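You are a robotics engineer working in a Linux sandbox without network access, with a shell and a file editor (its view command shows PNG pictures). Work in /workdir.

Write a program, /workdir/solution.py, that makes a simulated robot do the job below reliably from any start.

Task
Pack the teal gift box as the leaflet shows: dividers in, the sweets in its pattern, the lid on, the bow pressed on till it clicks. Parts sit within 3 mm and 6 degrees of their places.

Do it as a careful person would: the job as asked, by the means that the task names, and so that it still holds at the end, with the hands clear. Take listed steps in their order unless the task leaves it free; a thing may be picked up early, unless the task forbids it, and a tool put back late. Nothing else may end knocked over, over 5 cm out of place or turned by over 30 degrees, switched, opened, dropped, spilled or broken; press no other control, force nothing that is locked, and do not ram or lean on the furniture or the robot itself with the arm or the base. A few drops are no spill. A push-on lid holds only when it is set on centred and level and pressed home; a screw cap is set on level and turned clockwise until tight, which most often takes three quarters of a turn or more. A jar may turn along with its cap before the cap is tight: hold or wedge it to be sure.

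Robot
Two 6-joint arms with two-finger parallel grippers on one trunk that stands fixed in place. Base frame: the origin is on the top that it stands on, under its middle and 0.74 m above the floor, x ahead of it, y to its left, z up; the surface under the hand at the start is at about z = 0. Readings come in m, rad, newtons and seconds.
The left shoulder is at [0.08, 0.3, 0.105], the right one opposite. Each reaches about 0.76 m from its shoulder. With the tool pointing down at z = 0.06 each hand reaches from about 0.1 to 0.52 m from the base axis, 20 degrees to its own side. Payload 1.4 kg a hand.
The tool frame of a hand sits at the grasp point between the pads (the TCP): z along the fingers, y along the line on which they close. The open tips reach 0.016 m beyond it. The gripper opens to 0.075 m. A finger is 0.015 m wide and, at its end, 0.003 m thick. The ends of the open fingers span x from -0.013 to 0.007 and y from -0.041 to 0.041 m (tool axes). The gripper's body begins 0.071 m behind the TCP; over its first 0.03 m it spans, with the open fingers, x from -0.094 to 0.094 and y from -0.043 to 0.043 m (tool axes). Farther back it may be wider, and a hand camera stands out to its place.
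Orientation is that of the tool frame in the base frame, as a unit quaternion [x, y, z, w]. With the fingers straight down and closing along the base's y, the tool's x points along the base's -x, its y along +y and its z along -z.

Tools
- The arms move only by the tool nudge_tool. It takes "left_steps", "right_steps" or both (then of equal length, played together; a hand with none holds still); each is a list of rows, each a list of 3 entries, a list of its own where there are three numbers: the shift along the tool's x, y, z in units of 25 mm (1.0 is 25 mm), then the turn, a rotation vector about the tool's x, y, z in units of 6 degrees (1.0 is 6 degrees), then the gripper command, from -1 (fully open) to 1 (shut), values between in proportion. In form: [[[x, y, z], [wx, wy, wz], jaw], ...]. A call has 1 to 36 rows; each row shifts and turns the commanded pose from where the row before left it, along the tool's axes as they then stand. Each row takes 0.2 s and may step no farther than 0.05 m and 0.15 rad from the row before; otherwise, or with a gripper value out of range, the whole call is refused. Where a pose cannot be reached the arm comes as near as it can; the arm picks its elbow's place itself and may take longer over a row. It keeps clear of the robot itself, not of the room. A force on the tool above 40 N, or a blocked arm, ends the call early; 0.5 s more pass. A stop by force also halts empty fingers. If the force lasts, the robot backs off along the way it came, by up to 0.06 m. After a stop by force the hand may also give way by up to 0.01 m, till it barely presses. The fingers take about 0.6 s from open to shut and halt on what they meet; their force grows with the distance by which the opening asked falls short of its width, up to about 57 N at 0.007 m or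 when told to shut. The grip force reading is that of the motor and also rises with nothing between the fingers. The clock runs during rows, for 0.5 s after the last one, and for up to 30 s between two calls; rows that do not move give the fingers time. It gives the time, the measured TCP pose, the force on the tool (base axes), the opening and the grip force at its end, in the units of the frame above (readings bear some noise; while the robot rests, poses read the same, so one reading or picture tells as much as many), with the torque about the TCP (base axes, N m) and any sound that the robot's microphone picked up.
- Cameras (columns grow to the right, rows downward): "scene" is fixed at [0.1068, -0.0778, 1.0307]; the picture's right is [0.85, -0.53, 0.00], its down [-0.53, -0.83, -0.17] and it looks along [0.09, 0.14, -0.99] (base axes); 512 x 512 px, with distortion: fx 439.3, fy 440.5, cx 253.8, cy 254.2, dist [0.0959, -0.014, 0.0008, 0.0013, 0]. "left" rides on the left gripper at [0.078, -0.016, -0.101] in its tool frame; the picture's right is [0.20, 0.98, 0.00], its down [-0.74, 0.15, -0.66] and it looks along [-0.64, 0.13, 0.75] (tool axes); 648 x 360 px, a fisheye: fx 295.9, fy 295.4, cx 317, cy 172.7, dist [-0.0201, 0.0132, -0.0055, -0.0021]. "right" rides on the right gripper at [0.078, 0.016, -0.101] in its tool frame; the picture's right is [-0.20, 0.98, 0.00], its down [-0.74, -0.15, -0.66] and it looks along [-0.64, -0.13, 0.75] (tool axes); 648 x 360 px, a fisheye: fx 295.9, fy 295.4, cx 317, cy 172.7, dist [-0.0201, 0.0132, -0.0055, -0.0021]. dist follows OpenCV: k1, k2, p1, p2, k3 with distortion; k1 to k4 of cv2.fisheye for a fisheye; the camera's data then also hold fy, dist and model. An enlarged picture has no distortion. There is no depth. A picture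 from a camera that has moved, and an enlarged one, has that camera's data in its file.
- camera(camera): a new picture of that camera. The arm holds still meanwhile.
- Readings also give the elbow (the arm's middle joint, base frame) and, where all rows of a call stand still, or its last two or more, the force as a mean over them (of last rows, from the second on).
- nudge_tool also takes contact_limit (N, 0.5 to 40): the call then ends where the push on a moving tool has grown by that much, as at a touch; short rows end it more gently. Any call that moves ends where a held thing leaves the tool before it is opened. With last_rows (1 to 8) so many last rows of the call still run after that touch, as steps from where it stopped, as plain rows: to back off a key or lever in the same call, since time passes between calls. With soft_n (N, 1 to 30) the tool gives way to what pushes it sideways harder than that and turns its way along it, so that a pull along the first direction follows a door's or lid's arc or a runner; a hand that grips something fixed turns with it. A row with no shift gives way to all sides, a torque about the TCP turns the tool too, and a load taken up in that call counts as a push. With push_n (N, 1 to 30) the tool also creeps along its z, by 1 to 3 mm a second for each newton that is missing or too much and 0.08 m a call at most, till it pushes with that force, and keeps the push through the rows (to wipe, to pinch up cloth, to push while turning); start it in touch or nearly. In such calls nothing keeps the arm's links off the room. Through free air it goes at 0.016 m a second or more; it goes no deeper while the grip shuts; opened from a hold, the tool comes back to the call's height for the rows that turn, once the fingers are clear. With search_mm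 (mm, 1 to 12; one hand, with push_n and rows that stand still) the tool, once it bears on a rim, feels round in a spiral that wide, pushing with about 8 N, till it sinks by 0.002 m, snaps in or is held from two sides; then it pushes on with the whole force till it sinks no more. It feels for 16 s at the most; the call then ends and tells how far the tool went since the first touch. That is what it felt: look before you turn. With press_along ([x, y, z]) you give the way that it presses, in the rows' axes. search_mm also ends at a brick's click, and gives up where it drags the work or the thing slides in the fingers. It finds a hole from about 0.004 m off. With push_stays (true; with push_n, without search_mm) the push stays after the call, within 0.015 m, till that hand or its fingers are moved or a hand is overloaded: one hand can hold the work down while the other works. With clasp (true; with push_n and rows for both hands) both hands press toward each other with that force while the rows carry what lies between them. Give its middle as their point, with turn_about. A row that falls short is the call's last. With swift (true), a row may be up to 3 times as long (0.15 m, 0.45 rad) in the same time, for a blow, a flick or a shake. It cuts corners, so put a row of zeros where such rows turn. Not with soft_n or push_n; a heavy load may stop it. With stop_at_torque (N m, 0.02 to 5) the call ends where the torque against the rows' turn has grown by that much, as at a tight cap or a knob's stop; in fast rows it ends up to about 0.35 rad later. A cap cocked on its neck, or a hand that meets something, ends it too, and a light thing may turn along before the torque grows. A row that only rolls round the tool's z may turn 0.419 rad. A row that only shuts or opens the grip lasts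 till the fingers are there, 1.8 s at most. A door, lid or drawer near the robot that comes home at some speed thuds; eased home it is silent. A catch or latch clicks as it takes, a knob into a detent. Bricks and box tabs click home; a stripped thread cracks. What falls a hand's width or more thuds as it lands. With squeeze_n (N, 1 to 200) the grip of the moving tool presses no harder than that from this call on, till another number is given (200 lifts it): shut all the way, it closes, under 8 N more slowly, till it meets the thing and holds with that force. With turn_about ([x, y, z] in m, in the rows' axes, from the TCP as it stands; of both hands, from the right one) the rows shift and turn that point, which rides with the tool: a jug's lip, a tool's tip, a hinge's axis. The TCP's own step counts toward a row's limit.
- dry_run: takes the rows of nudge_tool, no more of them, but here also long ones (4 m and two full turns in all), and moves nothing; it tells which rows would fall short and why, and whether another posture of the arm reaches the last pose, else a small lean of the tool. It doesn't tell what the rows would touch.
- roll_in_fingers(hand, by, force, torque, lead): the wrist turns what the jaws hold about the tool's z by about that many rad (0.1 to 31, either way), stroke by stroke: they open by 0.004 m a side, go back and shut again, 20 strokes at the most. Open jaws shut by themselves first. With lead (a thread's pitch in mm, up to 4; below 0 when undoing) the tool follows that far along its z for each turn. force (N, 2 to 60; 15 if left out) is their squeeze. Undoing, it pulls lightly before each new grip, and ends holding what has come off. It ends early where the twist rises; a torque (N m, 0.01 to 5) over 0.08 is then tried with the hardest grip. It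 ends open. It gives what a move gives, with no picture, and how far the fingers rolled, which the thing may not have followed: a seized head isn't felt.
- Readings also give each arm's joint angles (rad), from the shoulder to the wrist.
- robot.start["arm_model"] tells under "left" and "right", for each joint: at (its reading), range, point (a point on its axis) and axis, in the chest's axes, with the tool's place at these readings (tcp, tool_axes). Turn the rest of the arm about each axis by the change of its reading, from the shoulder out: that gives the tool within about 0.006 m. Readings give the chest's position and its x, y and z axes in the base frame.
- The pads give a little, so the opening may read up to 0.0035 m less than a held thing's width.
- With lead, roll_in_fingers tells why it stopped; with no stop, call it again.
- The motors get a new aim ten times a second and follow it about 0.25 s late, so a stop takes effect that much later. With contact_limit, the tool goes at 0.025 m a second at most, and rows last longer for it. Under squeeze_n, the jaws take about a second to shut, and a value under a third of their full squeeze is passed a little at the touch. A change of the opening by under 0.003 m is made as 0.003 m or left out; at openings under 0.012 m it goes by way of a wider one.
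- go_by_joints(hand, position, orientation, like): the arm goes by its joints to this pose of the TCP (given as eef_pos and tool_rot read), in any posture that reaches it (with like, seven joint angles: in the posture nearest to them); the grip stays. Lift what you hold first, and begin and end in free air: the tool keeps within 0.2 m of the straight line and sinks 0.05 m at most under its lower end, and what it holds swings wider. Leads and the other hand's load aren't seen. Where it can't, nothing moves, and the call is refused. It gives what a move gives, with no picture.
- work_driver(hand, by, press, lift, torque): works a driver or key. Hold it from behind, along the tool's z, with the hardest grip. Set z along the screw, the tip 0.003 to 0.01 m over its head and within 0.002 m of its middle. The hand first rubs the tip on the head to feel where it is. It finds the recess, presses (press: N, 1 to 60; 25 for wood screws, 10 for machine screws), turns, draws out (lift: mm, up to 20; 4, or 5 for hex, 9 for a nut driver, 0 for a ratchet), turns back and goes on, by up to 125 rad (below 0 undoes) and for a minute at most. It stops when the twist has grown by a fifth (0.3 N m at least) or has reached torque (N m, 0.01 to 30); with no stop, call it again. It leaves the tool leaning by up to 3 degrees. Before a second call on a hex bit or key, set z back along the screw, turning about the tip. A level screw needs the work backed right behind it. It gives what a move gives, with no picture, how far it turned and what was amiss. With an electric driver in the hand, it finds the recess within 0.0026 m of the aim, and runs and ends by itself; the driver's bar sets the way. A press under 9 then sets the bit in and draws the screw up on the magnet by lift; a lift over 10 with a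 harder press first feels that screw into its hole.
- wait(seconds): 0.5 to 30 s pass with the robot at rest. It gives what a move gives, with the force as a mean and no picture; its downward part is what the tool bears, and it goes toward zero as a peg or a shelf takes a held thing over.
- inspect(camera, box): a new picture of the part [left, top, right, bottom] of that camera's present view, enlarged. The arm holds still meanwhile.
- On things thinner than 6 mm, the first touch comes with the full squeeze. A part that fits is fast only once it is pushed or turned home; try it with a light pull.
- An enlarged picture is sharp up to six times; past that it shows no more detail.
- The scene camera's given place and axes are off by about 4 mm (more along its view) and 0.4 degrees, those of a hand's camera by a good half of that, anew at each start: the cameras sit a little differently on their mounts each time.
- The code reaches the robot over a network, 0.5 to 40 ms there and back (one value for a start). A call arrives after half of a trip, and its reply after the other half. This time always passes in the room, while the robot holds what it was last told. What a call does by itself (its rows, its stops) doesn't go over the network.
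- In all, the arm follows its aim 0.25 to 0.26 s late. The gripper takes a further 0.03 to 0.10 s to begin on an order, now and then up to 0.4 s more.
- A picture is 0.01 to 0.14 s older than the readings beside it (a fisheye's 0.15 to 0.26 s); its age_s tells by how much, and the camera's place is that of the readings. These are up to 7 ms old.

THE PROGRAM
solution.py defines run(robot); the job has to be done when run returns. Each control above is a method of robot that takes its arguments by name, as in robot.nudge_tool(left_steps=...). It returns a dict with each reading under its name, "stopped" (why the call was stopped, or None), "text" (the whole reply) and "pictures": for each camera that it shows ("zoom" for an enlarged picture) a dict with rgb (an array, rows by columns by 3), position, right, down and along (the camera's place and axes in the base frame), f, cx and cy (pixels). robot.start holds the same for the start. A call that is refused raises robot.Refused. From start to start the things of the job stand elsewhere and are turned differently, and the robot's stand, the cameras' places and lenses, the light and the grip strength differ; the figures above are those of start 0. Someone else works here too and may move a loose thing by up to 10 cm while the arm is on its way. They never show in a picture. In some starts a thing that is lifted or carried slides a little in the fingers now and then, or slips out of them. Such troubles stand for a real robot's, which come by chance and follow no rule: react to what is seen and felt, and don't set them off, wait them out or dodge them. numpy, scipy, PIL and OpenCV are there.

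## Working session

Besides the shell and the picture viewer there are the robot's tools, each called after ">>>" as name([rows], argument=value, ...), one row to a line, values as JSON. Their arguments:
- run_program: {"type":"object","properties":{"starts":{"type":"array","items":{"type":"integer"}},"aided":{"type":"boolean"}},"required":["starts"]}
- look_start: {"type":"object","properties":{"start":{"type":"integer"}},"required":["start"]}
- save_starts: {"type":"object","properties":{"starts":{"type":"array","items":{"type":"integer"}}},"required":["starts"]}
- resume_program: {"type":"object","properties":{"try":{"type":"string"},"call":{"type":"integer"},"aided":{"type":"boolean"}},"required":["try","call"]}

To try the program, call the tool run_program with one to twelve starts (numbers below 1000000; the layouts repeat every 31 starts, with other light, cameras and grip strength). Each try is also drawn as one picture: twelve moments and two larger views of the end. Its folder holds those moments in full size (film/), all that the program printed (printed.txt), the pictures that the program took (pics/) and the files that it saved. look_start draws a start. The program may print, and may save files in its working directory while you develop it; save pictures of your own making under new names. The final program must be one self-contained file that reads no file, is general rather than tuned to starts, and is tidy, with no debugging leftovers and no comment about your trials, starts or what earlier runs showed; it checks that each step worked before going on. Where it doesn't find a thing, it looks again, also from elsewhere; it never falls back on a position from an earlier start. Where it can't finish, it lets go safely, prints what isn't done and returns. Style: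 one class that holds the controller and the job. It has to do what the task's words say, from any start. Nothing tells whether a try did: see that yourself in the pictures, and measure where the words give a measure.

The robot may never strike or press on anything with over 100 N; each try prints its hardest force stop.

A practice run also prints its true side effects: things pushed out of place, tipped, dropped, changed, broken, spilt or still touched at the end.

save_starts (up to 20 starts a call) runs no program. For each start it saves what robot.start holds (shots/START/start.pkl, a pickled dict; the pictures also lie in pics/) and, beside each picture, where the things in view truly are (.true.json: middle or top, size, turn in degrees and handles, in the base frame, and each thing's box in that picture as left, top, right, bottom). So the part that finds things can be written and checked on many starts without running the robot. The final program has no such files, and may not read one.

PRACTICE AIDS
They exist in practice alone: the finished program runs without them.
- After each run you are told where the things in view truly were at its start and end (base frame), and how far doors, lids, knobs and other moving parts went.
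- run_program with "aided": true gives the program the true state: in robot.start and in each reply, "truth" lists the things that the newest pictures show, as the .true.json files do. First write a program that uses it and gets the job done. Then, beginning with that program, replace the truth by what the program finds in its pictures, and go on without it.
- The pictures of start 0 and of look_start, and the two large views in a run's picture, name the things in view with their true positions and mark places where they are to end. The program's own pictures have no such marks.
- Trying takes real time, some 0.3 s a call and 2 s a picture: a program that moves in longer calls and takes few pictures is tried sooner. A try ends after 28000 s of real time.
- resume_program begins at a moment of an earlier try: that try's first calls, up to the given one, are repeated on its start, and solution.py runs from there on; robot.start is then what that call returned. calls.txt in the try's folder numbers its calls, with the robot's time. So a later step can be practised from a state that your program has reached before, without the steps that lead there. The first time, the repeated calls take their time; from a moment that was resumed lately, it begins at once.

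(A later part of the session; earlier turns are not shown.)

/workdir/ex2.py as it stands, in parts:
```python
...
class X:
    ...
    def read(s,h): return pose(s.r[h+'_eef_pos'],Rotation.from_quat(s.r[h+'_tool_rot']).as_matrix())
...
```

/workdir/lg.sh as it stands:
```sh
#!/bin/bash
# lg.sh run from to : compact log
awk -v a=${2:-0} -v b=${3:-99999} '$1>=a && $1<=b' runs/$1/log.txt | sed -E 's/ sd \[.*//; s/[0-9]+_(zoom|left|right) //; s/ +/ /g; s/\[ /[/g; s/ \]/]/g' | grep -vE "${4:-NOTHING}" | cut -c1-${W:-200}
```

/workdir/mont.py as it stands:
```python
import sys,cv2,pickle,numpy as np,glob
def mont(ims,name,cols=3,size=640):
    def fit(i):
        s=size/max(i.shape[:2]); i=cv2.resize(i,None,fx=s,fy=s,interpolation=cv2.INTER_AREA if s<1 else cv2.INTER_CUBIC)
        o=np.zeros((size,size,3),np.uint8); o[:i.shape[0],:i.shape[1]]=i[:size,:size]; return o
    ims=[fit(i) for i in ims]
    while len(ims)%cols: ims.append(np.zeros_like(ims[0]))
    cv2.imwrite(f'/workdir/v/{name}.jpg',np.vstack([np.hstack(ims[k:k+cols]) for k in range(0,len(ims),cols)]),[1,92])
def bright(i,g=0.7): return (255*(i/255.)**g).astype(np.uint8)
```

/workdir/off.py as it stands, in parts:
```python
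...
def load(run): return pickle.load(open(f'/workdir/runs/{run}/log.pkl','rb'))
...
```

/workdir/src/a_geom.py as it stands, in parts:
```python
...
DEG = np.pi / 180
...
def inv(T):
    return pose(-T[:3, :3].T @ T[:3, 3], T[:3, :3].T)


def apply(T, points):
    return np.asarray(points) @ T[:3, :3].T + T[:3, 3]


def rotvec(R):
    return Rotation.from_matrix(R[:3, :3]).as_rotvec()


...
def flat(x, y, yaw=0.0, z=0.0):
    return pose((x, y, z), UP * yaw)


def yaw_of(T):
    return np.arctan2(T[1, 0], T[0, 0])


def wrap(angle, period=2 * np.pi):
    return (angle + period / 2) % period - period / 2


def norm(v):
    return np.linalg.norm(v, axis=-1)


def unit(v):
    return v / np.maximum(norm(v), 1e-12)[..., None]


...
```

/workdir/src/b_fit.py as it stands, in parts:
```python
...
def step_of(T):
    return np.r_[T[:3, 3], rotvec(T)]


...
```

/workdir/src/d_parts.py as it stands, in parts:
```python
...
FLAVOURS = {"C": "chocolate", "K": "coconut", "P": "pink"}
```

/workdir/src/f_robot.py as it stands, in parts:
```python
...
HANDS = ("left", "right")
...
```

View /workdir/v/a.jpg

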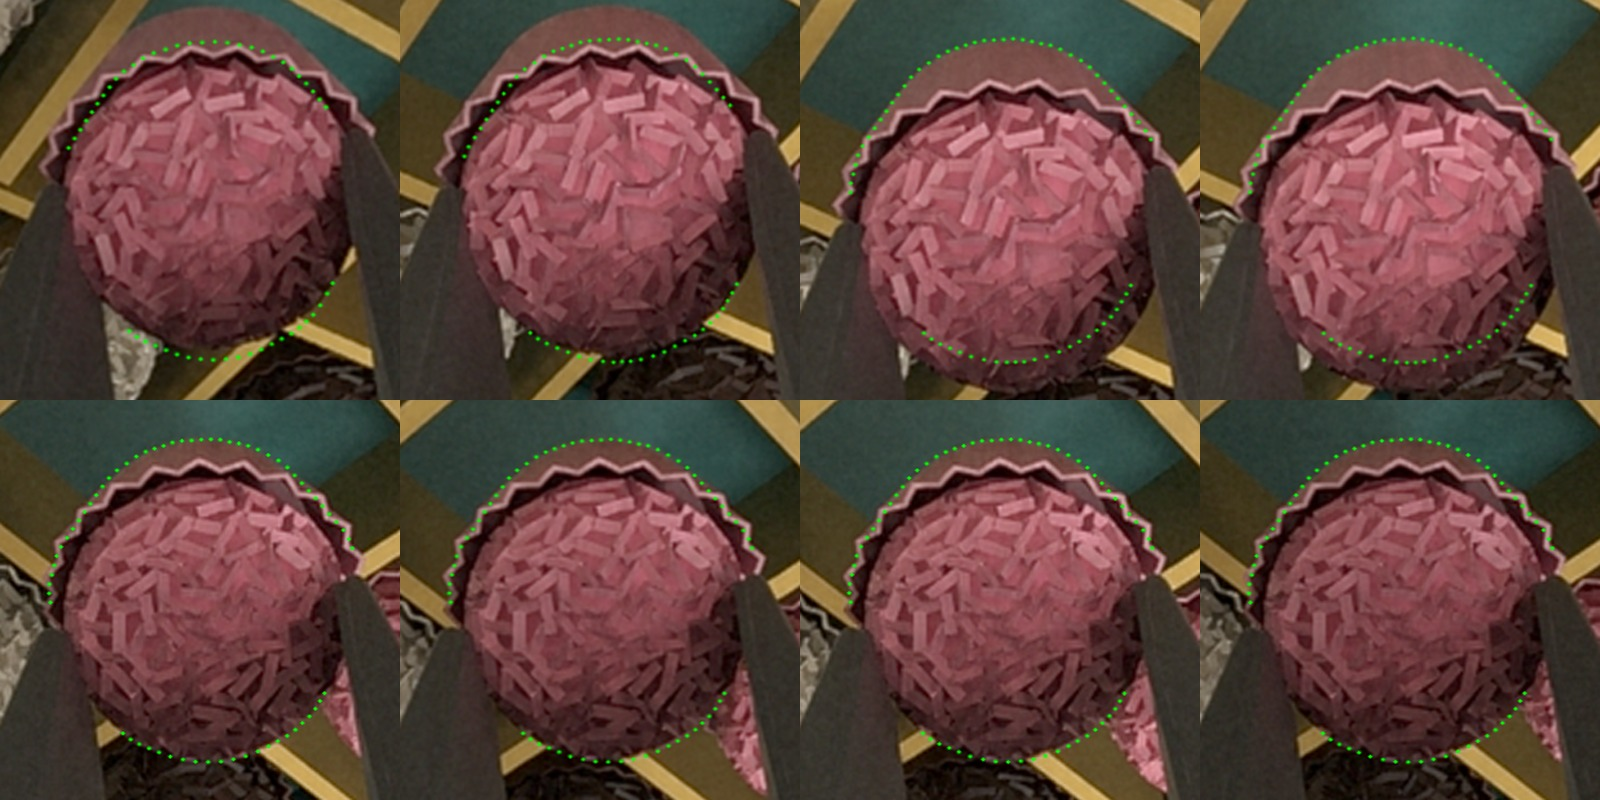

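```bash
cd /workdir && cat > t33.py <<'E'
exec(open('off.py').read())
np.set_printoptions(precision=1,suppress=True,linewidth=220)
fl={}
for s in (63,64,66,72,74,76,80):
    calls,notes,_=load('023_start%d'%s);kind=None;creep=None;out=[]
    for i,(n,t,k) in enumerate(notes):
        if t=='plan': kind=k['kind'];creep=None
        if t=='creep': creep=k['miss']
        if t=='flavour': fl.setdefault(kind,[]).append(k['rgb'])
        if t=='down':
            if 'part' in k and kind in FLAVOURS.values():
                g=notes[i+1][2]['opening'];r=calls[n][2];h=[h for h in HANDS if h+'_steps' in calls[n][1]][0]
                p=np.array(r[h+'_eef_pos']);rad=norm(p[:2]-(0.06,.3 if h=='left' else -.3))
                out.append('%s%d %s>%.1f g%.1f'%(h[0],rad*1e3,'' if creep is None else '%.1f'%creep[2],k['miss'][2],g))
            creep=None
    print(s,' | '.join(out))
for k,v in fl.items():
    v=np.array(v);q=[0,2,50,98,100]
    print(k,len(v),'r/light',np.percentile(v[:,0]/v[:,3],q).round(2).tolist(),'r/g',np.percentile(v[:,0]/v[:,1],q).round(2).tolist(),'b/g',np.percentile(v[:,2]/v[:,1],q).round(2).tolist())
E
python t33.py
```

```text
63 r174 1.4>-0.7 g26.2 | r143 >-0.4 g26.7 | r142 >0.3 g31.1 | r144 >0.5 g31.5 | r143 0.2>-0.8 g31.4 | r145 -0.3>-0.2 g31.2 | r141 >-0.6 g32.0 | r144 >-0.5 g32.0
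64 r276 -1.6>-0.5 g26.5 | r273 -0.7>-0.9 g27.2 | r289 >-0.8 g26.5 | r291 -2.1>1.0 g28.9 | r334 -1.5>-1.0 g26.9 | r345 -1.5>0.8 g29.2 | r332 -3.1>0.0 g26.5 | r347 -1.4>-0.4 g26.5 | r402 -2.3>-1.3 g26.2 | r401 -1.1>1.7 g31.6 | r396 -0.9>-0.3 g26.2 | r401 -1.2>-1.4 g26.5 | r427 -4.2>-3.8 g26.9 | r394 >-0.1 g26.9
66 l327 -2.0>0.8 g29.2 | l495 -1.4>2.0 g31.2 | l441 -3.2>-0.9 g26.8 | l386 >-0.8 g26.3 | r183 >0.2 g26.3 | l490 -1.5>4.0 g32.2 | r183 >0.9 g26.5 | l354 -1.5>-0.2 g26.3 | l406 -2.6>1.4 g26.8 | l457 -2.3>3.9 g31.7 | r231 -0.0>0.1 g24.6 | l276 -4.1>-3.9 g24.1 | l275 -1.4>-1.4 g26.2 | r267 -0.6>0.7 g26.5 | l484 -2.8>0.5 g26.9 | l388 -3.1>0.4 g26.2 | l437 -3.1>-2.4 g26.5 | r285 >0.5 g25.3 | l183 -3.2>-3.0 g26.4
72 r158 0.0>0.7 g26.1 | l375 -2.1>-0.4 g26.9 | l321 -1.7>0.7 g26.9 | l424 -0.3>3.1 g31.6 | l429 -3.3>-1.5 g26.9 | l359 -1.6>-1.4 g26.9 | r189 >-0.6 g26.9 | l403 -3.0>4.5 g31.2 | l452 -1.1>2.7 g31.2 | l403 -1.5>-1.4 g26.9 | r233 >-0.6 g25.7 | l398 -0.8>3.3 g32.0 | l441 -2.2>-1.1 g26.5 | r369 -2.0>-0.1 g26.5 | l214 -3.5>-3.2 g26.1 | r231 -1.0>-0.1 g26.5 | l486 -2.2>0.0 g31.6 | r273 >-0.6 g26.1
74 l387 -2.0>-1.5 g27.1 | l426 -3.5>1.7 g32.0 | l469 -2.1>4.8 g31.4 | l426 -4.5>0.6 g31.0 | l471 -3.0>1.4 g31.1 | l424 -3.3>2.0 g31.3 | l472 -4.0>2.9 g31.2 | l425 >-0.7 g27.4 | l349 -2.9>0.8 g31.4 | l347 -0.3>-0.9 g31.1 | l349 -2.9>0.2 g31.1 | l349 >-1.2 g29.9
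76 l297 -1.4>0.5 g31.0 | l350 -2.2>0.6 g31.7 | l349 -1.1>1.3 g31.7 | l292 >-0.6 g29.4 | l246 >-0.4 g29.1 | l351 -1.9>-0.5 g26.6 | r300 -1.7>-0.8 g26.2 | l282 -3.0>-0.7 g34.9
80 l329 -0.0>0.7 g30.9 | l319 -1.5>2.2 g32.0 | l379 -2.0>1.1 g31.6 | l384 -0.6>2.7 g32.0 | l328 -2.7>-0.3 g30.9 | l375 -0.4>1.9 g30.9 | l320 -1.9>0.5 g31.3 | l382 -1.9>-0.2 g32.0 | l326 >-0.5 g29.6 | l376 >-0.9 g26.9 | l493 >0.0 g26.2
chocolate 254 r/light [0.12, 0.12, 0.23, 0.33, 0.37] r/g [1.57, 1.61, 1.78, 2.03, 2.07] b/g [0.55, 0.57, 0.64, 0.71, 0.72]
coconut 101 r/light [0.53, 0.57, 1.3, 1.84, 1.97] r/g [1.11, 1.11, 1.15, 1.25, 1.26] b/g [0.69, 0.69, 0.77, 0.81, 0.82]
pink 120 r/light [0.48, 0.54, 1.26, 1.67, 1.7] r/g [2.18, 2.23, 2.41, 2.68, 2.73] b/g [0.97, 0.98, 1.09, 1.16, 1.17]
```

```bash
cd /workdir && cat > t34.py <<'E'
exec(open('off.py').read())
np.set_printoptions(precision=1,suppress=True,linewidth=220)
import sys
for s in sys.argv[2:]:
    calls,notes,_=load('%s_start%s'%(sys.argv[1],s));kind=None
    for i,(n,t,k) in enumerate(notes):
        if t=='plan': kind=k['kind']
        if t=='held' and kind in('long','short'):
            tr=calls[n][2].get('truth');m,_,d=next(x for x in notes[i:] if x[1]=='down')
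            b=[x for x in tr if 'box' in x['name']];v=[x for x in tr if kind in x['name'] and x['centre'][2]>.03]
            if not(b and v): continue
            B=flat(*b[0]['centre'][:2],b[0]['yaw']*DEG)
            if abs(wrap(yaw_of(B)-yaw_of(k['box'])))>2: B=B@flat(0,0,np.pi)
            e=apply(inv(B),v[0]['centre'])*1e3;ax=0 if kind=='long' else 1
            h=[h for h in HANDS if h+'_steps' in calls[m][1]][0]
            R=lambda j:Rotation.from_quat(calls[j][2][h+'_tool_rot']).as_matrix()
            w=B[:3,:3].T@rotvec(R(m)@R(n).T)/DEG
            st=[x for x in notes[:i] if x[1]=='settle'][-1][2]['miss']
            print(s,n,kind,h[0],'true along %.1f'%e[ax],'(est %.1f)'%-(B[:3,:3].T@st[:3])[ax],'across %.1f'%wrap(e[1-ax]+23.5*(kind=='long'),47),'Dz %.1f'%d['miss'][2],'Dalong %.1f'%-(B[:3,:3].T@d['miss'])[ax],'+end rises %.1f'%(w[0] if ax else -w[1]),'H',k['held'][:3,3][[0,2]]*1e3,'%.1f'%np.degrees(np.arcsin(k['held'][2,0])))
E
python t34.py 023 63 64 66 72 74 76 80
```

```text
Traceback (most recent call last):
  File "/workdir/t34.py", line 17, in <module>
    w=B[:3,:3].T@rotvec(R(m)@R(n).T)/DEG
                             ~^^^
  File "/workdir/t34.py", line 16, in <lambda>
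    R=lambda j:Rotation.from_quat(calls[j][2][h+'_tool_rot']).as_matrix()
                                  ~~~~~~~~~~~^^^^^^^^^^^^^^^
KeyError: 'left_tool_rot'
```

```bash
cd /workdir && sed -i "s/R=lambda j:Rotation.from_quat(calls\[j\]\[2\]\[h+'_tool_rot'\]).as_matrix()/R=lambda j:Rotation.from_quat(next(c[2][h+'_tool_rot'] for c in calls[j::-1] if h+'_tool_rot' in c[2])).as_matrix()/" t34.py && python t34.py 023 63 64 66 72 74 76 80
```

```text
63 68 long l true along -1.1 (est -0.3) across 1.3 Dz 0.1 Dalong -0.3 +end rises -0.4 H [-35.7  22.7] 0.3
63 96 long l true along -0.0 (est 0.3) across -0.4 Dz -0.6 Dalong -1.3 +end rises -0.0 H [-35.4  22.2] 0.4
63 121 short l true along 0.0 (est -0.1) across 0.0 Dz -0.2 Dalong -0.4 +end rises 0.0 H [-8.6 22.9] 0.6
63 155 short l true along -1.0 (est 0.5) across 0.9 Dz -1.1 Dalong -0.8 +end rises -0.3 H [-9.1 22.7] -0.1
63 179 short l true along -1.6 (est -0.7) across 1.2 Dz -0.9 Dalong -0.1 +end rises 0.0 H [-9.5 22. ] 0.3
64 66 long l true along 1.3 (est 0.4) across 0.7 Dz -1.0 Dalong 0.2 +end rises 0.1 H [-35.1  22.6] -0.2
64 93 long l true along 0.9 (est 0.0) across -0.2 Dz -0.6 Dalong -0.3 +end rises -0.0 H [-34.5  21.1] -0.1
64 118 short l true along 0.0 (est 0.2) across 0.0 Dz -1.2 Dalong 0.0 +end rises -0.1 H [-9.  23.1] 0.0
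64 151 short l true along -0.2 (est 0.7) across -0.1 Dz -2.3 Dalong 0.3 +end rises 0.0 H [-9.2 23. ] 0.0
64 183 short l true along -0.8 (est -0.4) across -0.1 Dz -12.0 Dalong -1.7 +end rises -1.2 H [-9.3 22.2] 0.0
64 195 short l true along -3.9 (est -0.6) across 0.2 Dz -11.6 Dalong 0.6 +end rises -0.8 H [-10.8  21.7] -5.7
64 210 short l true along 2.5 (est 0.1) across -0.2 Dz -15.7 Dalong 1.7 +end rises -0.2 H [-12.4  20.9] -12.7
64 233 short l true along -7.7 (est 0.2) across 0.5 Dz -15.8 Dalong -3.0 +end rises -1.6 H [-12.5  21.1] -12.9
64 274 short l true along -0.7 (est 0.0) across 1.3 Dz -18.8 Dalong -1.6 +end rises -1.4 H [44.1 17.4] -2.3
64 292 short l true along -4.3 (est -0.2) across -0.7 Dz -18.9 Dalong 0.3 +end rises -1.5 H [44.  17.6] -2.3
64 304 short l true along 3.7 (est 0.7) across 0.3 Dz -8.1 Dalong 7.2 +end rises 1.9 H [44.  17.7] -2.4
64 316 short l true along -8.0 (est -0.2) across 1.5 Dz -20.0 Dalong -1.5 +end rises -1.5 H [44.7 13.2] 1.1
64 383 short l true along -0.5 (est 0.3) across 0.3 Dz -1.4 Dalong 0.6 +end rises -0.0 H [-7.5 19.6] 18.3
66 85 long l true along 0.8 (est 0.1) across 0.9 Dz -0.3 Dalong 0.5 +end rises 0.2 H [35.4 22.6] -0.2
66 110 long l true along 0.6 (est -0.5) across 0.6 Dz -0.4 Dalong 0.4 +end rises 0.2 H [-34.   23.3] 0.5
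66 144 short l true along 0.7 (est 0.4) across 0.7 Dz -1.5 Dalong 0.0 +end rises -0.3 H [-8.8 22.9] 0.3
66 164 short l true along 0.5 (est 0.2) across -0.4 Dz -1.2 Dalong 0.5 +end rises -0.1 H [-9.2 22.6] 0.1
66 185 short l true along 0.2 (est 0.3) across -0.3 Dz -1.6 Dalong -0.5 +end rises -0.1 H [-8.5 22.7] 0.4
72 105 long l true along 0.2 (est 0.0) across 0.5 Dz -0.4 Dalong -0.7 +end rises -0.2 H [-34.8  22.8] -0.0
72 132 long l true along -0.3 (est 0.1) across 0.5 Dz -0.9 Dalong -0.8 +end rises -0.1 H [-35.1  21.9] -0.1
72 162 short l true along -1.0 (est -0.6) across 0.1 Dz -0.6 Dalong -0.8 +end rises 0.4 H [-8.6 23. ] 0.2
72 185 short l true along -0.5 (est -0.1) across -0.0 Dz -1.1 Dalong -0.0 +end rises 0.0 H [-9.4 20.7] 0.1
72 210 short l true along -0.5 (est 0.3) across 0.1 Dz -0.9 Dalong -0.7 +end rises 0.1 H [-8.6 23.8] 0.2
74 91 long l true along 0.0 (est 0.2) across -1.3 Dz -0.9 Dalong 0.3 +end rises 0.1 H [34.8 21.8] -0.2
74 116 long l true along 0.7 (est 0.2) across 0.7 Dz -0.3 Dalong 0.3 +end rises -0.1 H [-34.6  21.9] -0.4
74 138 short l true along -0.6 (est -0.4) across 0.8 Dz -1.3 Dalong -0.5 +end rises -0.5 H [-9.1 22.8] 0.2
74 158 short l true along 0.8 (est 0.4) across -0.6 Dz -1.5 Dalong -0.6 +end rises -0.1 H [-8.5 23.1] 0.1
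74 187 short l true along 0.6 (est -0.1) across 0.5 Dz -1.7 Dalong -0.5 +end rises -0.4 H [-7.9 22.9] 0.3
76 63 long l true along -0.2 (est -0.0) across 0.5 Dz -1.4 Dalong -0.0 +end rises -0.3 H [-33.6  22.8] 0.1
76 92 long l true along 0.2 (est -0.9) across -1.5 Dz -1.0 Dalong -0.2 +end rises -0.2 H [-34.2  22.9] 0.4
76 121 short l true along 1.0 (est 0.7) across 1.0 Dz -11.4 Dalong 2.0 +end rises 0.7 H [-8.8 22.4] 0.3
76 133 short l true along 4.0 (est 0.1) across 0.9 Dz -11.1 Dalong 0.1 +end rises 0.9 H [-10.5  22.1] -6.3
76 142 short l true along -3.0 (est 0.2) across 1.1 Dz -1.9 Dalong -0.8 +end rises -0.8 H [-12.2  21.3] -13.6
76 166 short l true along 1.4 (est 0.2) across -0.1 Dz -1.5 Dalong -0.1 +end rises -0.0 H [-8.2 23.3] 0.0
76 193 short l true along 0.6 (est -0.3) across 0.0 Dz -0.8 Dalong 0.7 +end rises -0.1 H [-7.8 24.1] 0.2
80 83 long l true along 1.6 (est 0.2) across -1.0 Dz -1.0 Dalong 0.0 +end rises -0.1 H [-33.7  23.7] 0.0
80 107 long l true along -0.8 (est -0.1) across -0.2 Dz -1.5 Dalong 0.5 +end rises 0.1 H [35.8 22.9] 0.3
80 134 short l true along -0.9 (est -0.0) across -1.1 Dz -1.6 Dalong -0.2 +end rises 0.2 H [-7.8 22.2] -0.2
80 159 short l true along -0.4 (est -0.6) across -0.5 Dz -1.2 Dalong 0.6 +end rises 0.4 H [37.9 22.9] -0.0
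80 189 short l true along -1.5 (est -0.2) across -0.8 Dz -1.6 Dalong -0.4 +end rises 0.1 H [-7.9 21. ] 0.2
```

```bash
cd /workdir && W=130 ./lg.sh 023_start64 777 850 'search' | head -40;  W=130 ./lg.sh 023_start76 311 344 'search'; W=130 ./lg.sh 023_start66 116 135 'search' | head
```

```text
777 t1325 fit rough share 0.92 n 69 d [-6.5 -3.5 0.1] [0. -0. -0.]
777 t1325 flavour ok=True rgb=[95.2 40.2 42. 83.]
777 t1325 check miss=[-6.3 -3.4 0.] tilt=0.072 est [17.2 -3.4 5.] true [17.3 -5. 20.]
777 t1325 plan kind=pink hand=left cost=0.008 grasp=[-0. 0. 29.8] [0. 180. 0.] source=[232.1 82.6 5.1] [-0.1 0. -47.1] index=1
782 t1349 fit rough share 0.45 n 37 d [5.5 -0.3 -1.1] [-0. 0. -0.]
782 t1349 flavour ok=True rgb=[155.9 66.4 75.2 103.]
784 t1352 fit rough share 0.88 n 65 d [-2.1 -1.4 -0.] [0.1 -0.2 0.]
784 t1352 flavour ok=True rgb=[169.5 74.2 83. 100.]
784 t1352 settle miss=[-3.5 1.8 0.4 0.2 0.1 0.1] error=4.015
786 t1355 fit rough share 0.84 n 61 d [-0.1 0.3 0.4] [0.1 -0.1 0.]
786 t1355 flavour ok=True rgb=[174.8 76.6 85.2 108.]
786 t1355 settle miss=[1.1 0.3 0.5 -0.1 -0.1 -0.2] error=1.196
787 t1358 creep miss=[-0.9 0.7 -4.8]
790 t1361 failed fetched=None
799 t1372 plan kind=pink hand=right cost=2.285 grasp=[-2.7 0. 29.6] [0. 170. 0.] source=[233.5 82. 4.] [0. 0. 60.] index=0
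803 t1392 fit rough share 0.96 n 52 d [-0.6 -0.6 2.1] [0.1 -0.2 0.]
803 t1392 flavour ok=True rgb=[104.4 42.9 47.3 83.]
805 t1398 fit rough share 1.00 n 46 d [-0.9 0.8 1.] [0.1 0.1 0.]
805 t1398 flavour ok=True rgb=[139.7 59.3 67. 93.]
805 t1398 settle miss=[-0.5 0.1 -1.2 -0.2 0. 0.] error=0.732
806 t1400 creep miss=[-0.1 -0.2 -4.7]
809 t1404 failed fetched=None
818 t1414 plan kind=pink hand=left cost=6.036 grasp=[-0. 0. 29.8] [0. 180. 0.] source=[234. 82.5 4.] [0. 0. -60.] index=0
821 t1430 fit rough share 0.69 n 63 d [2.5 -1.8 1.6] [-0.2 -0.3 -0.]
821 t1430 flavour ok=True rgb=[133.2 55.9 62.2 100.]
823 t1435 fit rough share 0.79 n 63 d [0.1 -0.5 -0.2] [0. -0.2 -0.]
823 t1435 flavour ok=True rgb=[163.5 69.9 78.8 100.]
823 t1435 settle miss=[0.9 -1.7 0.8 -0.3 -0.1 0.] error=2.057
825 t1438 fit rough share 0.78 n 66 d [-0.3 1.1 -0.1] [0. -0.2 -0.]
825 t1438 flavour ok=True rgb=[161.2 69.3 78. 96.]
825 t1438 settle miss=[0.4 1.1 0. -0. -0.2 -0.1] error=1.19
826 t1440 creep miss=[0.9 0.6 -4.8]
829 t1444 failed fetched=None
838 t1456 plan kind=pink hand=right cost=8.292 grasp=[-2.7 0. 29.6] [0. 170. 0.] source=[234.5 82.5 4.] [0. 0. 75.] index=0
842 t1476 fit rough share 0.94 n 50 d [-2.4 0.5 1.4] [-0. -0.1 0.]
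842 t1476 flavour ok=True rgb=[98.8 40.5 43.6 87.]
844 t1482 fit rough share 0.96 n 44 d [-0.2 0.3 0.6] [-0. 0. -0.]
844 t1482 flavour ok=True rgb=[99.7 41.1 44.1 80.]
844 t1482 settle miss=[0.8 2.1 -1.2 -0. -0.1 -0.1] error=2.502
846 t1485 fit rough share 0.91 n 41 d [-0.5 -0.3 0.5] [-0.1 0. 0.]
311 t622 fit rough share 0.85 n 87 d [-2.7 -0.4 -0.6] [0. 0.1 0.]
311 t622 flavour ok=True rgb=[40.9 23.9 16. 127.]
311 t622 check miss=[-2.9 0.6 -0.4] tilt=0.032 est [67.6 47.6 4.6] true [68.4 46.4 20.]
311 t622 plan kind=chocolate hand=left cost=0.009 grasp=[-0. 0. 29.8] [0. 180. 0.] source=[321.7 202.5 4.6] [0. -0. -17.1] index=2
313 t629 fit rough share 0.80 n 68 d [-0.2 -0.6 -0.2] [0. -0. 0.]
313 t629 flavour ok=True rgb=[35.5 19.9 12.8 112.]
315 t632 fit rough share 0.88 n 77 d [-0.1 -0.7 0.1] [-0.1 -0.2 0.1]
315 t632 flavour ok=True rgb=[31.1 16.8 10.5 110.]
315 t632 settle miss=[-0.2 -0.6 1.2 -0.3 -0.2 0.1] error=0.896
316 t634 creep miss=[-1. 0.6 -5.3]
319 t638 failed fetched=None
327 t648 plan kind=chocolate hand=left cost=4.036 grasp=[-0. 0. 29.8] [0. 180. 0.] source=[319. 202.5 4.] [0. 0. -30.] index=0
330 t665 fit rough share 0.72 n 63 d [2.6 0.3 0.5] [0. -0.1 0.]
330 t665 flavour ok=True rgb=[36. 19.2 11.8 101.]
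332 t670 fit rough share 0.75 n 65 d [-0.3 -1. 0.4] [0.2 -0.2 0.]
332 t670 flavour ok=True rgb=[32.6 17.4 11. 103.]
332 t670 settle miss=[-0.4 -1.1 0.3 -0.2 -0.6 -0.1] error=1.269
333 t672 creep miss=[-1.7 -0.2 -5.]
336 t676 failed fetched=None
344 t686 plan kind=chocolate hand=right cost=5.834 grasp=[-7.2 0. 28.1] [0. 153. 0.] source=[174.5 -29. 4.] [0. 0. 60.] index=0
116 t236 fit teal share 0.94 n 307 d [-0.1 -0.3 -0.2] [-0.1 -0.1 -0.]
116 t236 fit gold share 0.97 n 199 d [0.2 0.1 0.3] [-0.4 -0.2 -0.1]
116 t236 check miss=[0.6 0. 0.9] tilt=0.414 est [0.6 23.5 5.9] true [-0.1 23.3 14.]
116 t236 plan kind=short hand=left cost=0.145 grasp=[-9. 0. 22.8] [0. 180. 0.] source=[145.6 519.8 8.] [0. 0. 82.5] index=0
118 t244 fit gold share 0.00 n 0 d [0. 0. 0.] [0. 0. 0.]
118 t244 failed fetched=None
127 t254 plan kind=short hand=left cost=0.201 grasp=[-9. 0. 22.8] [0. 180. 0.] source=[281.6 469. 8.] [0. 0. 82.3] index=0
130 t266 fit gold share 0.91 n 138 d [1.8 3.7 0.9] [0.6 -0.2 -0.2]
132 t273 fit gold share 0.96 n 139 d [-0.8 -0. 0.1] [-0.4 -0. 0.]
132 t273 settle miss=[0.7 0.8 1. 0.2 -0.5 0.1] error=1.898
```

```bash
cd /workdir && cat > t35.py <<'E'
exec(open('off.py').read())
np.set_printoptions(precision=1,suppress=True,linewidth=220)
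import sys
for s in sys.argv[2:]:
    calls,notes,_=load('%s_start%s'%(sys.argv[1],s));kind=None;R={};ph=None
    for i,(n,t,k) in enumerate(notes):
        if t=='plan': kind=k['kind'];ph='tray'
        if t=='grip': ph='held'
        if t=='down' and 'part' not in k: ph='box'
        if t=='fit' and k['colour']=='rough' and k['fit']['share']>.6:
            d=step_of(inv(k['guess'])@k['fit']['pose']);I=k['fit']['information']
            noise=np.linalg.inv(I+1e-6*np.linalg.inv(k['prior']));raw=d+noise@np.linalg.solve(2*k['prior'],d)
            # translation only, rotation as fitted
            g=np.linalg.solve(2*k['prior'],d);N=np.linalg.inv(I[:3,:3]);x=d[:3]+N@g[:3]
            ray=unit(k['guess'][:3,:3].T@k['guess'][:3,3])
            R.setdefault((kind[:4],ph),[]).append((x@ray*1e3,np.sqrt(ray@N@ray)*1e3,np.sqrt(ray@k['prior'][:3,:3]@ray)*1e3))
    print(s,' | '.join('%s %s %d: %.1f~%.1f'%(*k,len(v),np.median(np.array(v)[:,0]),np.std(np.array(v)[:,0])) for k,v in R.items()))
    print('   sd meas/prior',{k[1]:np.median(v,axis=0)[1:] for k,v in R.items() if k[0]=='choc'})
E
python t35.py 023 63 64 66 72 74 76 80
```

```text
63 choc tray 14: 0.1~1.2 | choc held 3: 0.9~0.9 | choc box 2: -0.6~0.1
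   sd meas/prior {'tray': array([0.5, 2.3]), 'held': array([0.5, 0.7]), 'box': array([0.6, 1.2])}
64 choc tray 9: -0.0~1.2 | choc held 12: -0.0~0.5 | choc box 4: 0.2~0.6 | coco tray 8: -0.4~0.3 | coco held 17: -0.0~0.2 | coco box 4: -0.2~0.5 | pink tray 24: -0.2~1.2 | pink held 19: 0.1~1.6 | pink box 6: -0.8~1.8
   sd meas/prior {'tray': array([0.4, 3. ]), 'held': array([0.4, 0.5]), 'box': array([0.6, 1.2])}
66 choc tray 18: 0.3~0.8 | choc held 11: 0.1~1.3 | choc box 4: 0.3~0.5 | coco tray 18: -0.1~1.5 | coco held 16: 0.5~2.0 | coco box 5: -0.6~0.6 | pink tray 11: 0.2~0.7 | pink held 13: 0.2~1.6 | pink box 6: -0.1~0.7
   sd meas/prior {'tray': array([0.4, 2.8]), 'held': array([0.5, 0.7]), 'box': array([0.5, 1.4])}
72 choc tray 11: -0.4~1.3 | choc held 6: 0.3~0.7 | choc box 4: 0.2~0.4 | coco tray 13: 0.1~1.1 | coco held 11: 0.1~0.5 | coco box 5: 0.5~0.8 | pink tray 15: -0.0~0.9 | pink held 13: -0.0~0.5 | pink box 6: -0.1~0.3
   sd meas/prior {'tray': array([0.4, 2.5]), 'held': array([0.5, 0.7]), 'box': array([0.5, 1.1])}
74 choc tray 30: -0.2~0.9 | choc held 4: 0.2~0.4 | choc box 2: 0.2~0.1
   sd meas/prior {'tray': array([0.4, 2.5]), 'held': array([0.4, 1. ]), 'box': array([0.4, 1.2])}
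76 choc tray 21: 0.2~1.2 | choc held 13: -0.4~1.3 | choc box 29: 0.1~0.4
   sd meas/prior {'tray': array([0.5, 2.3]), 'held': array([0.5, 0.6]), 'box': array([0.5, 0.5])}
80 choc tray 30: 0.4~1.6 | choc held 5: -0.1~0.2 | choc box 1: 0.1~0.0
   sd meas/prior {'tray': array([0.5, 1.6]), 'held': array([0.4, 0.6]), 'box': array([0.7, 0.9])}
```

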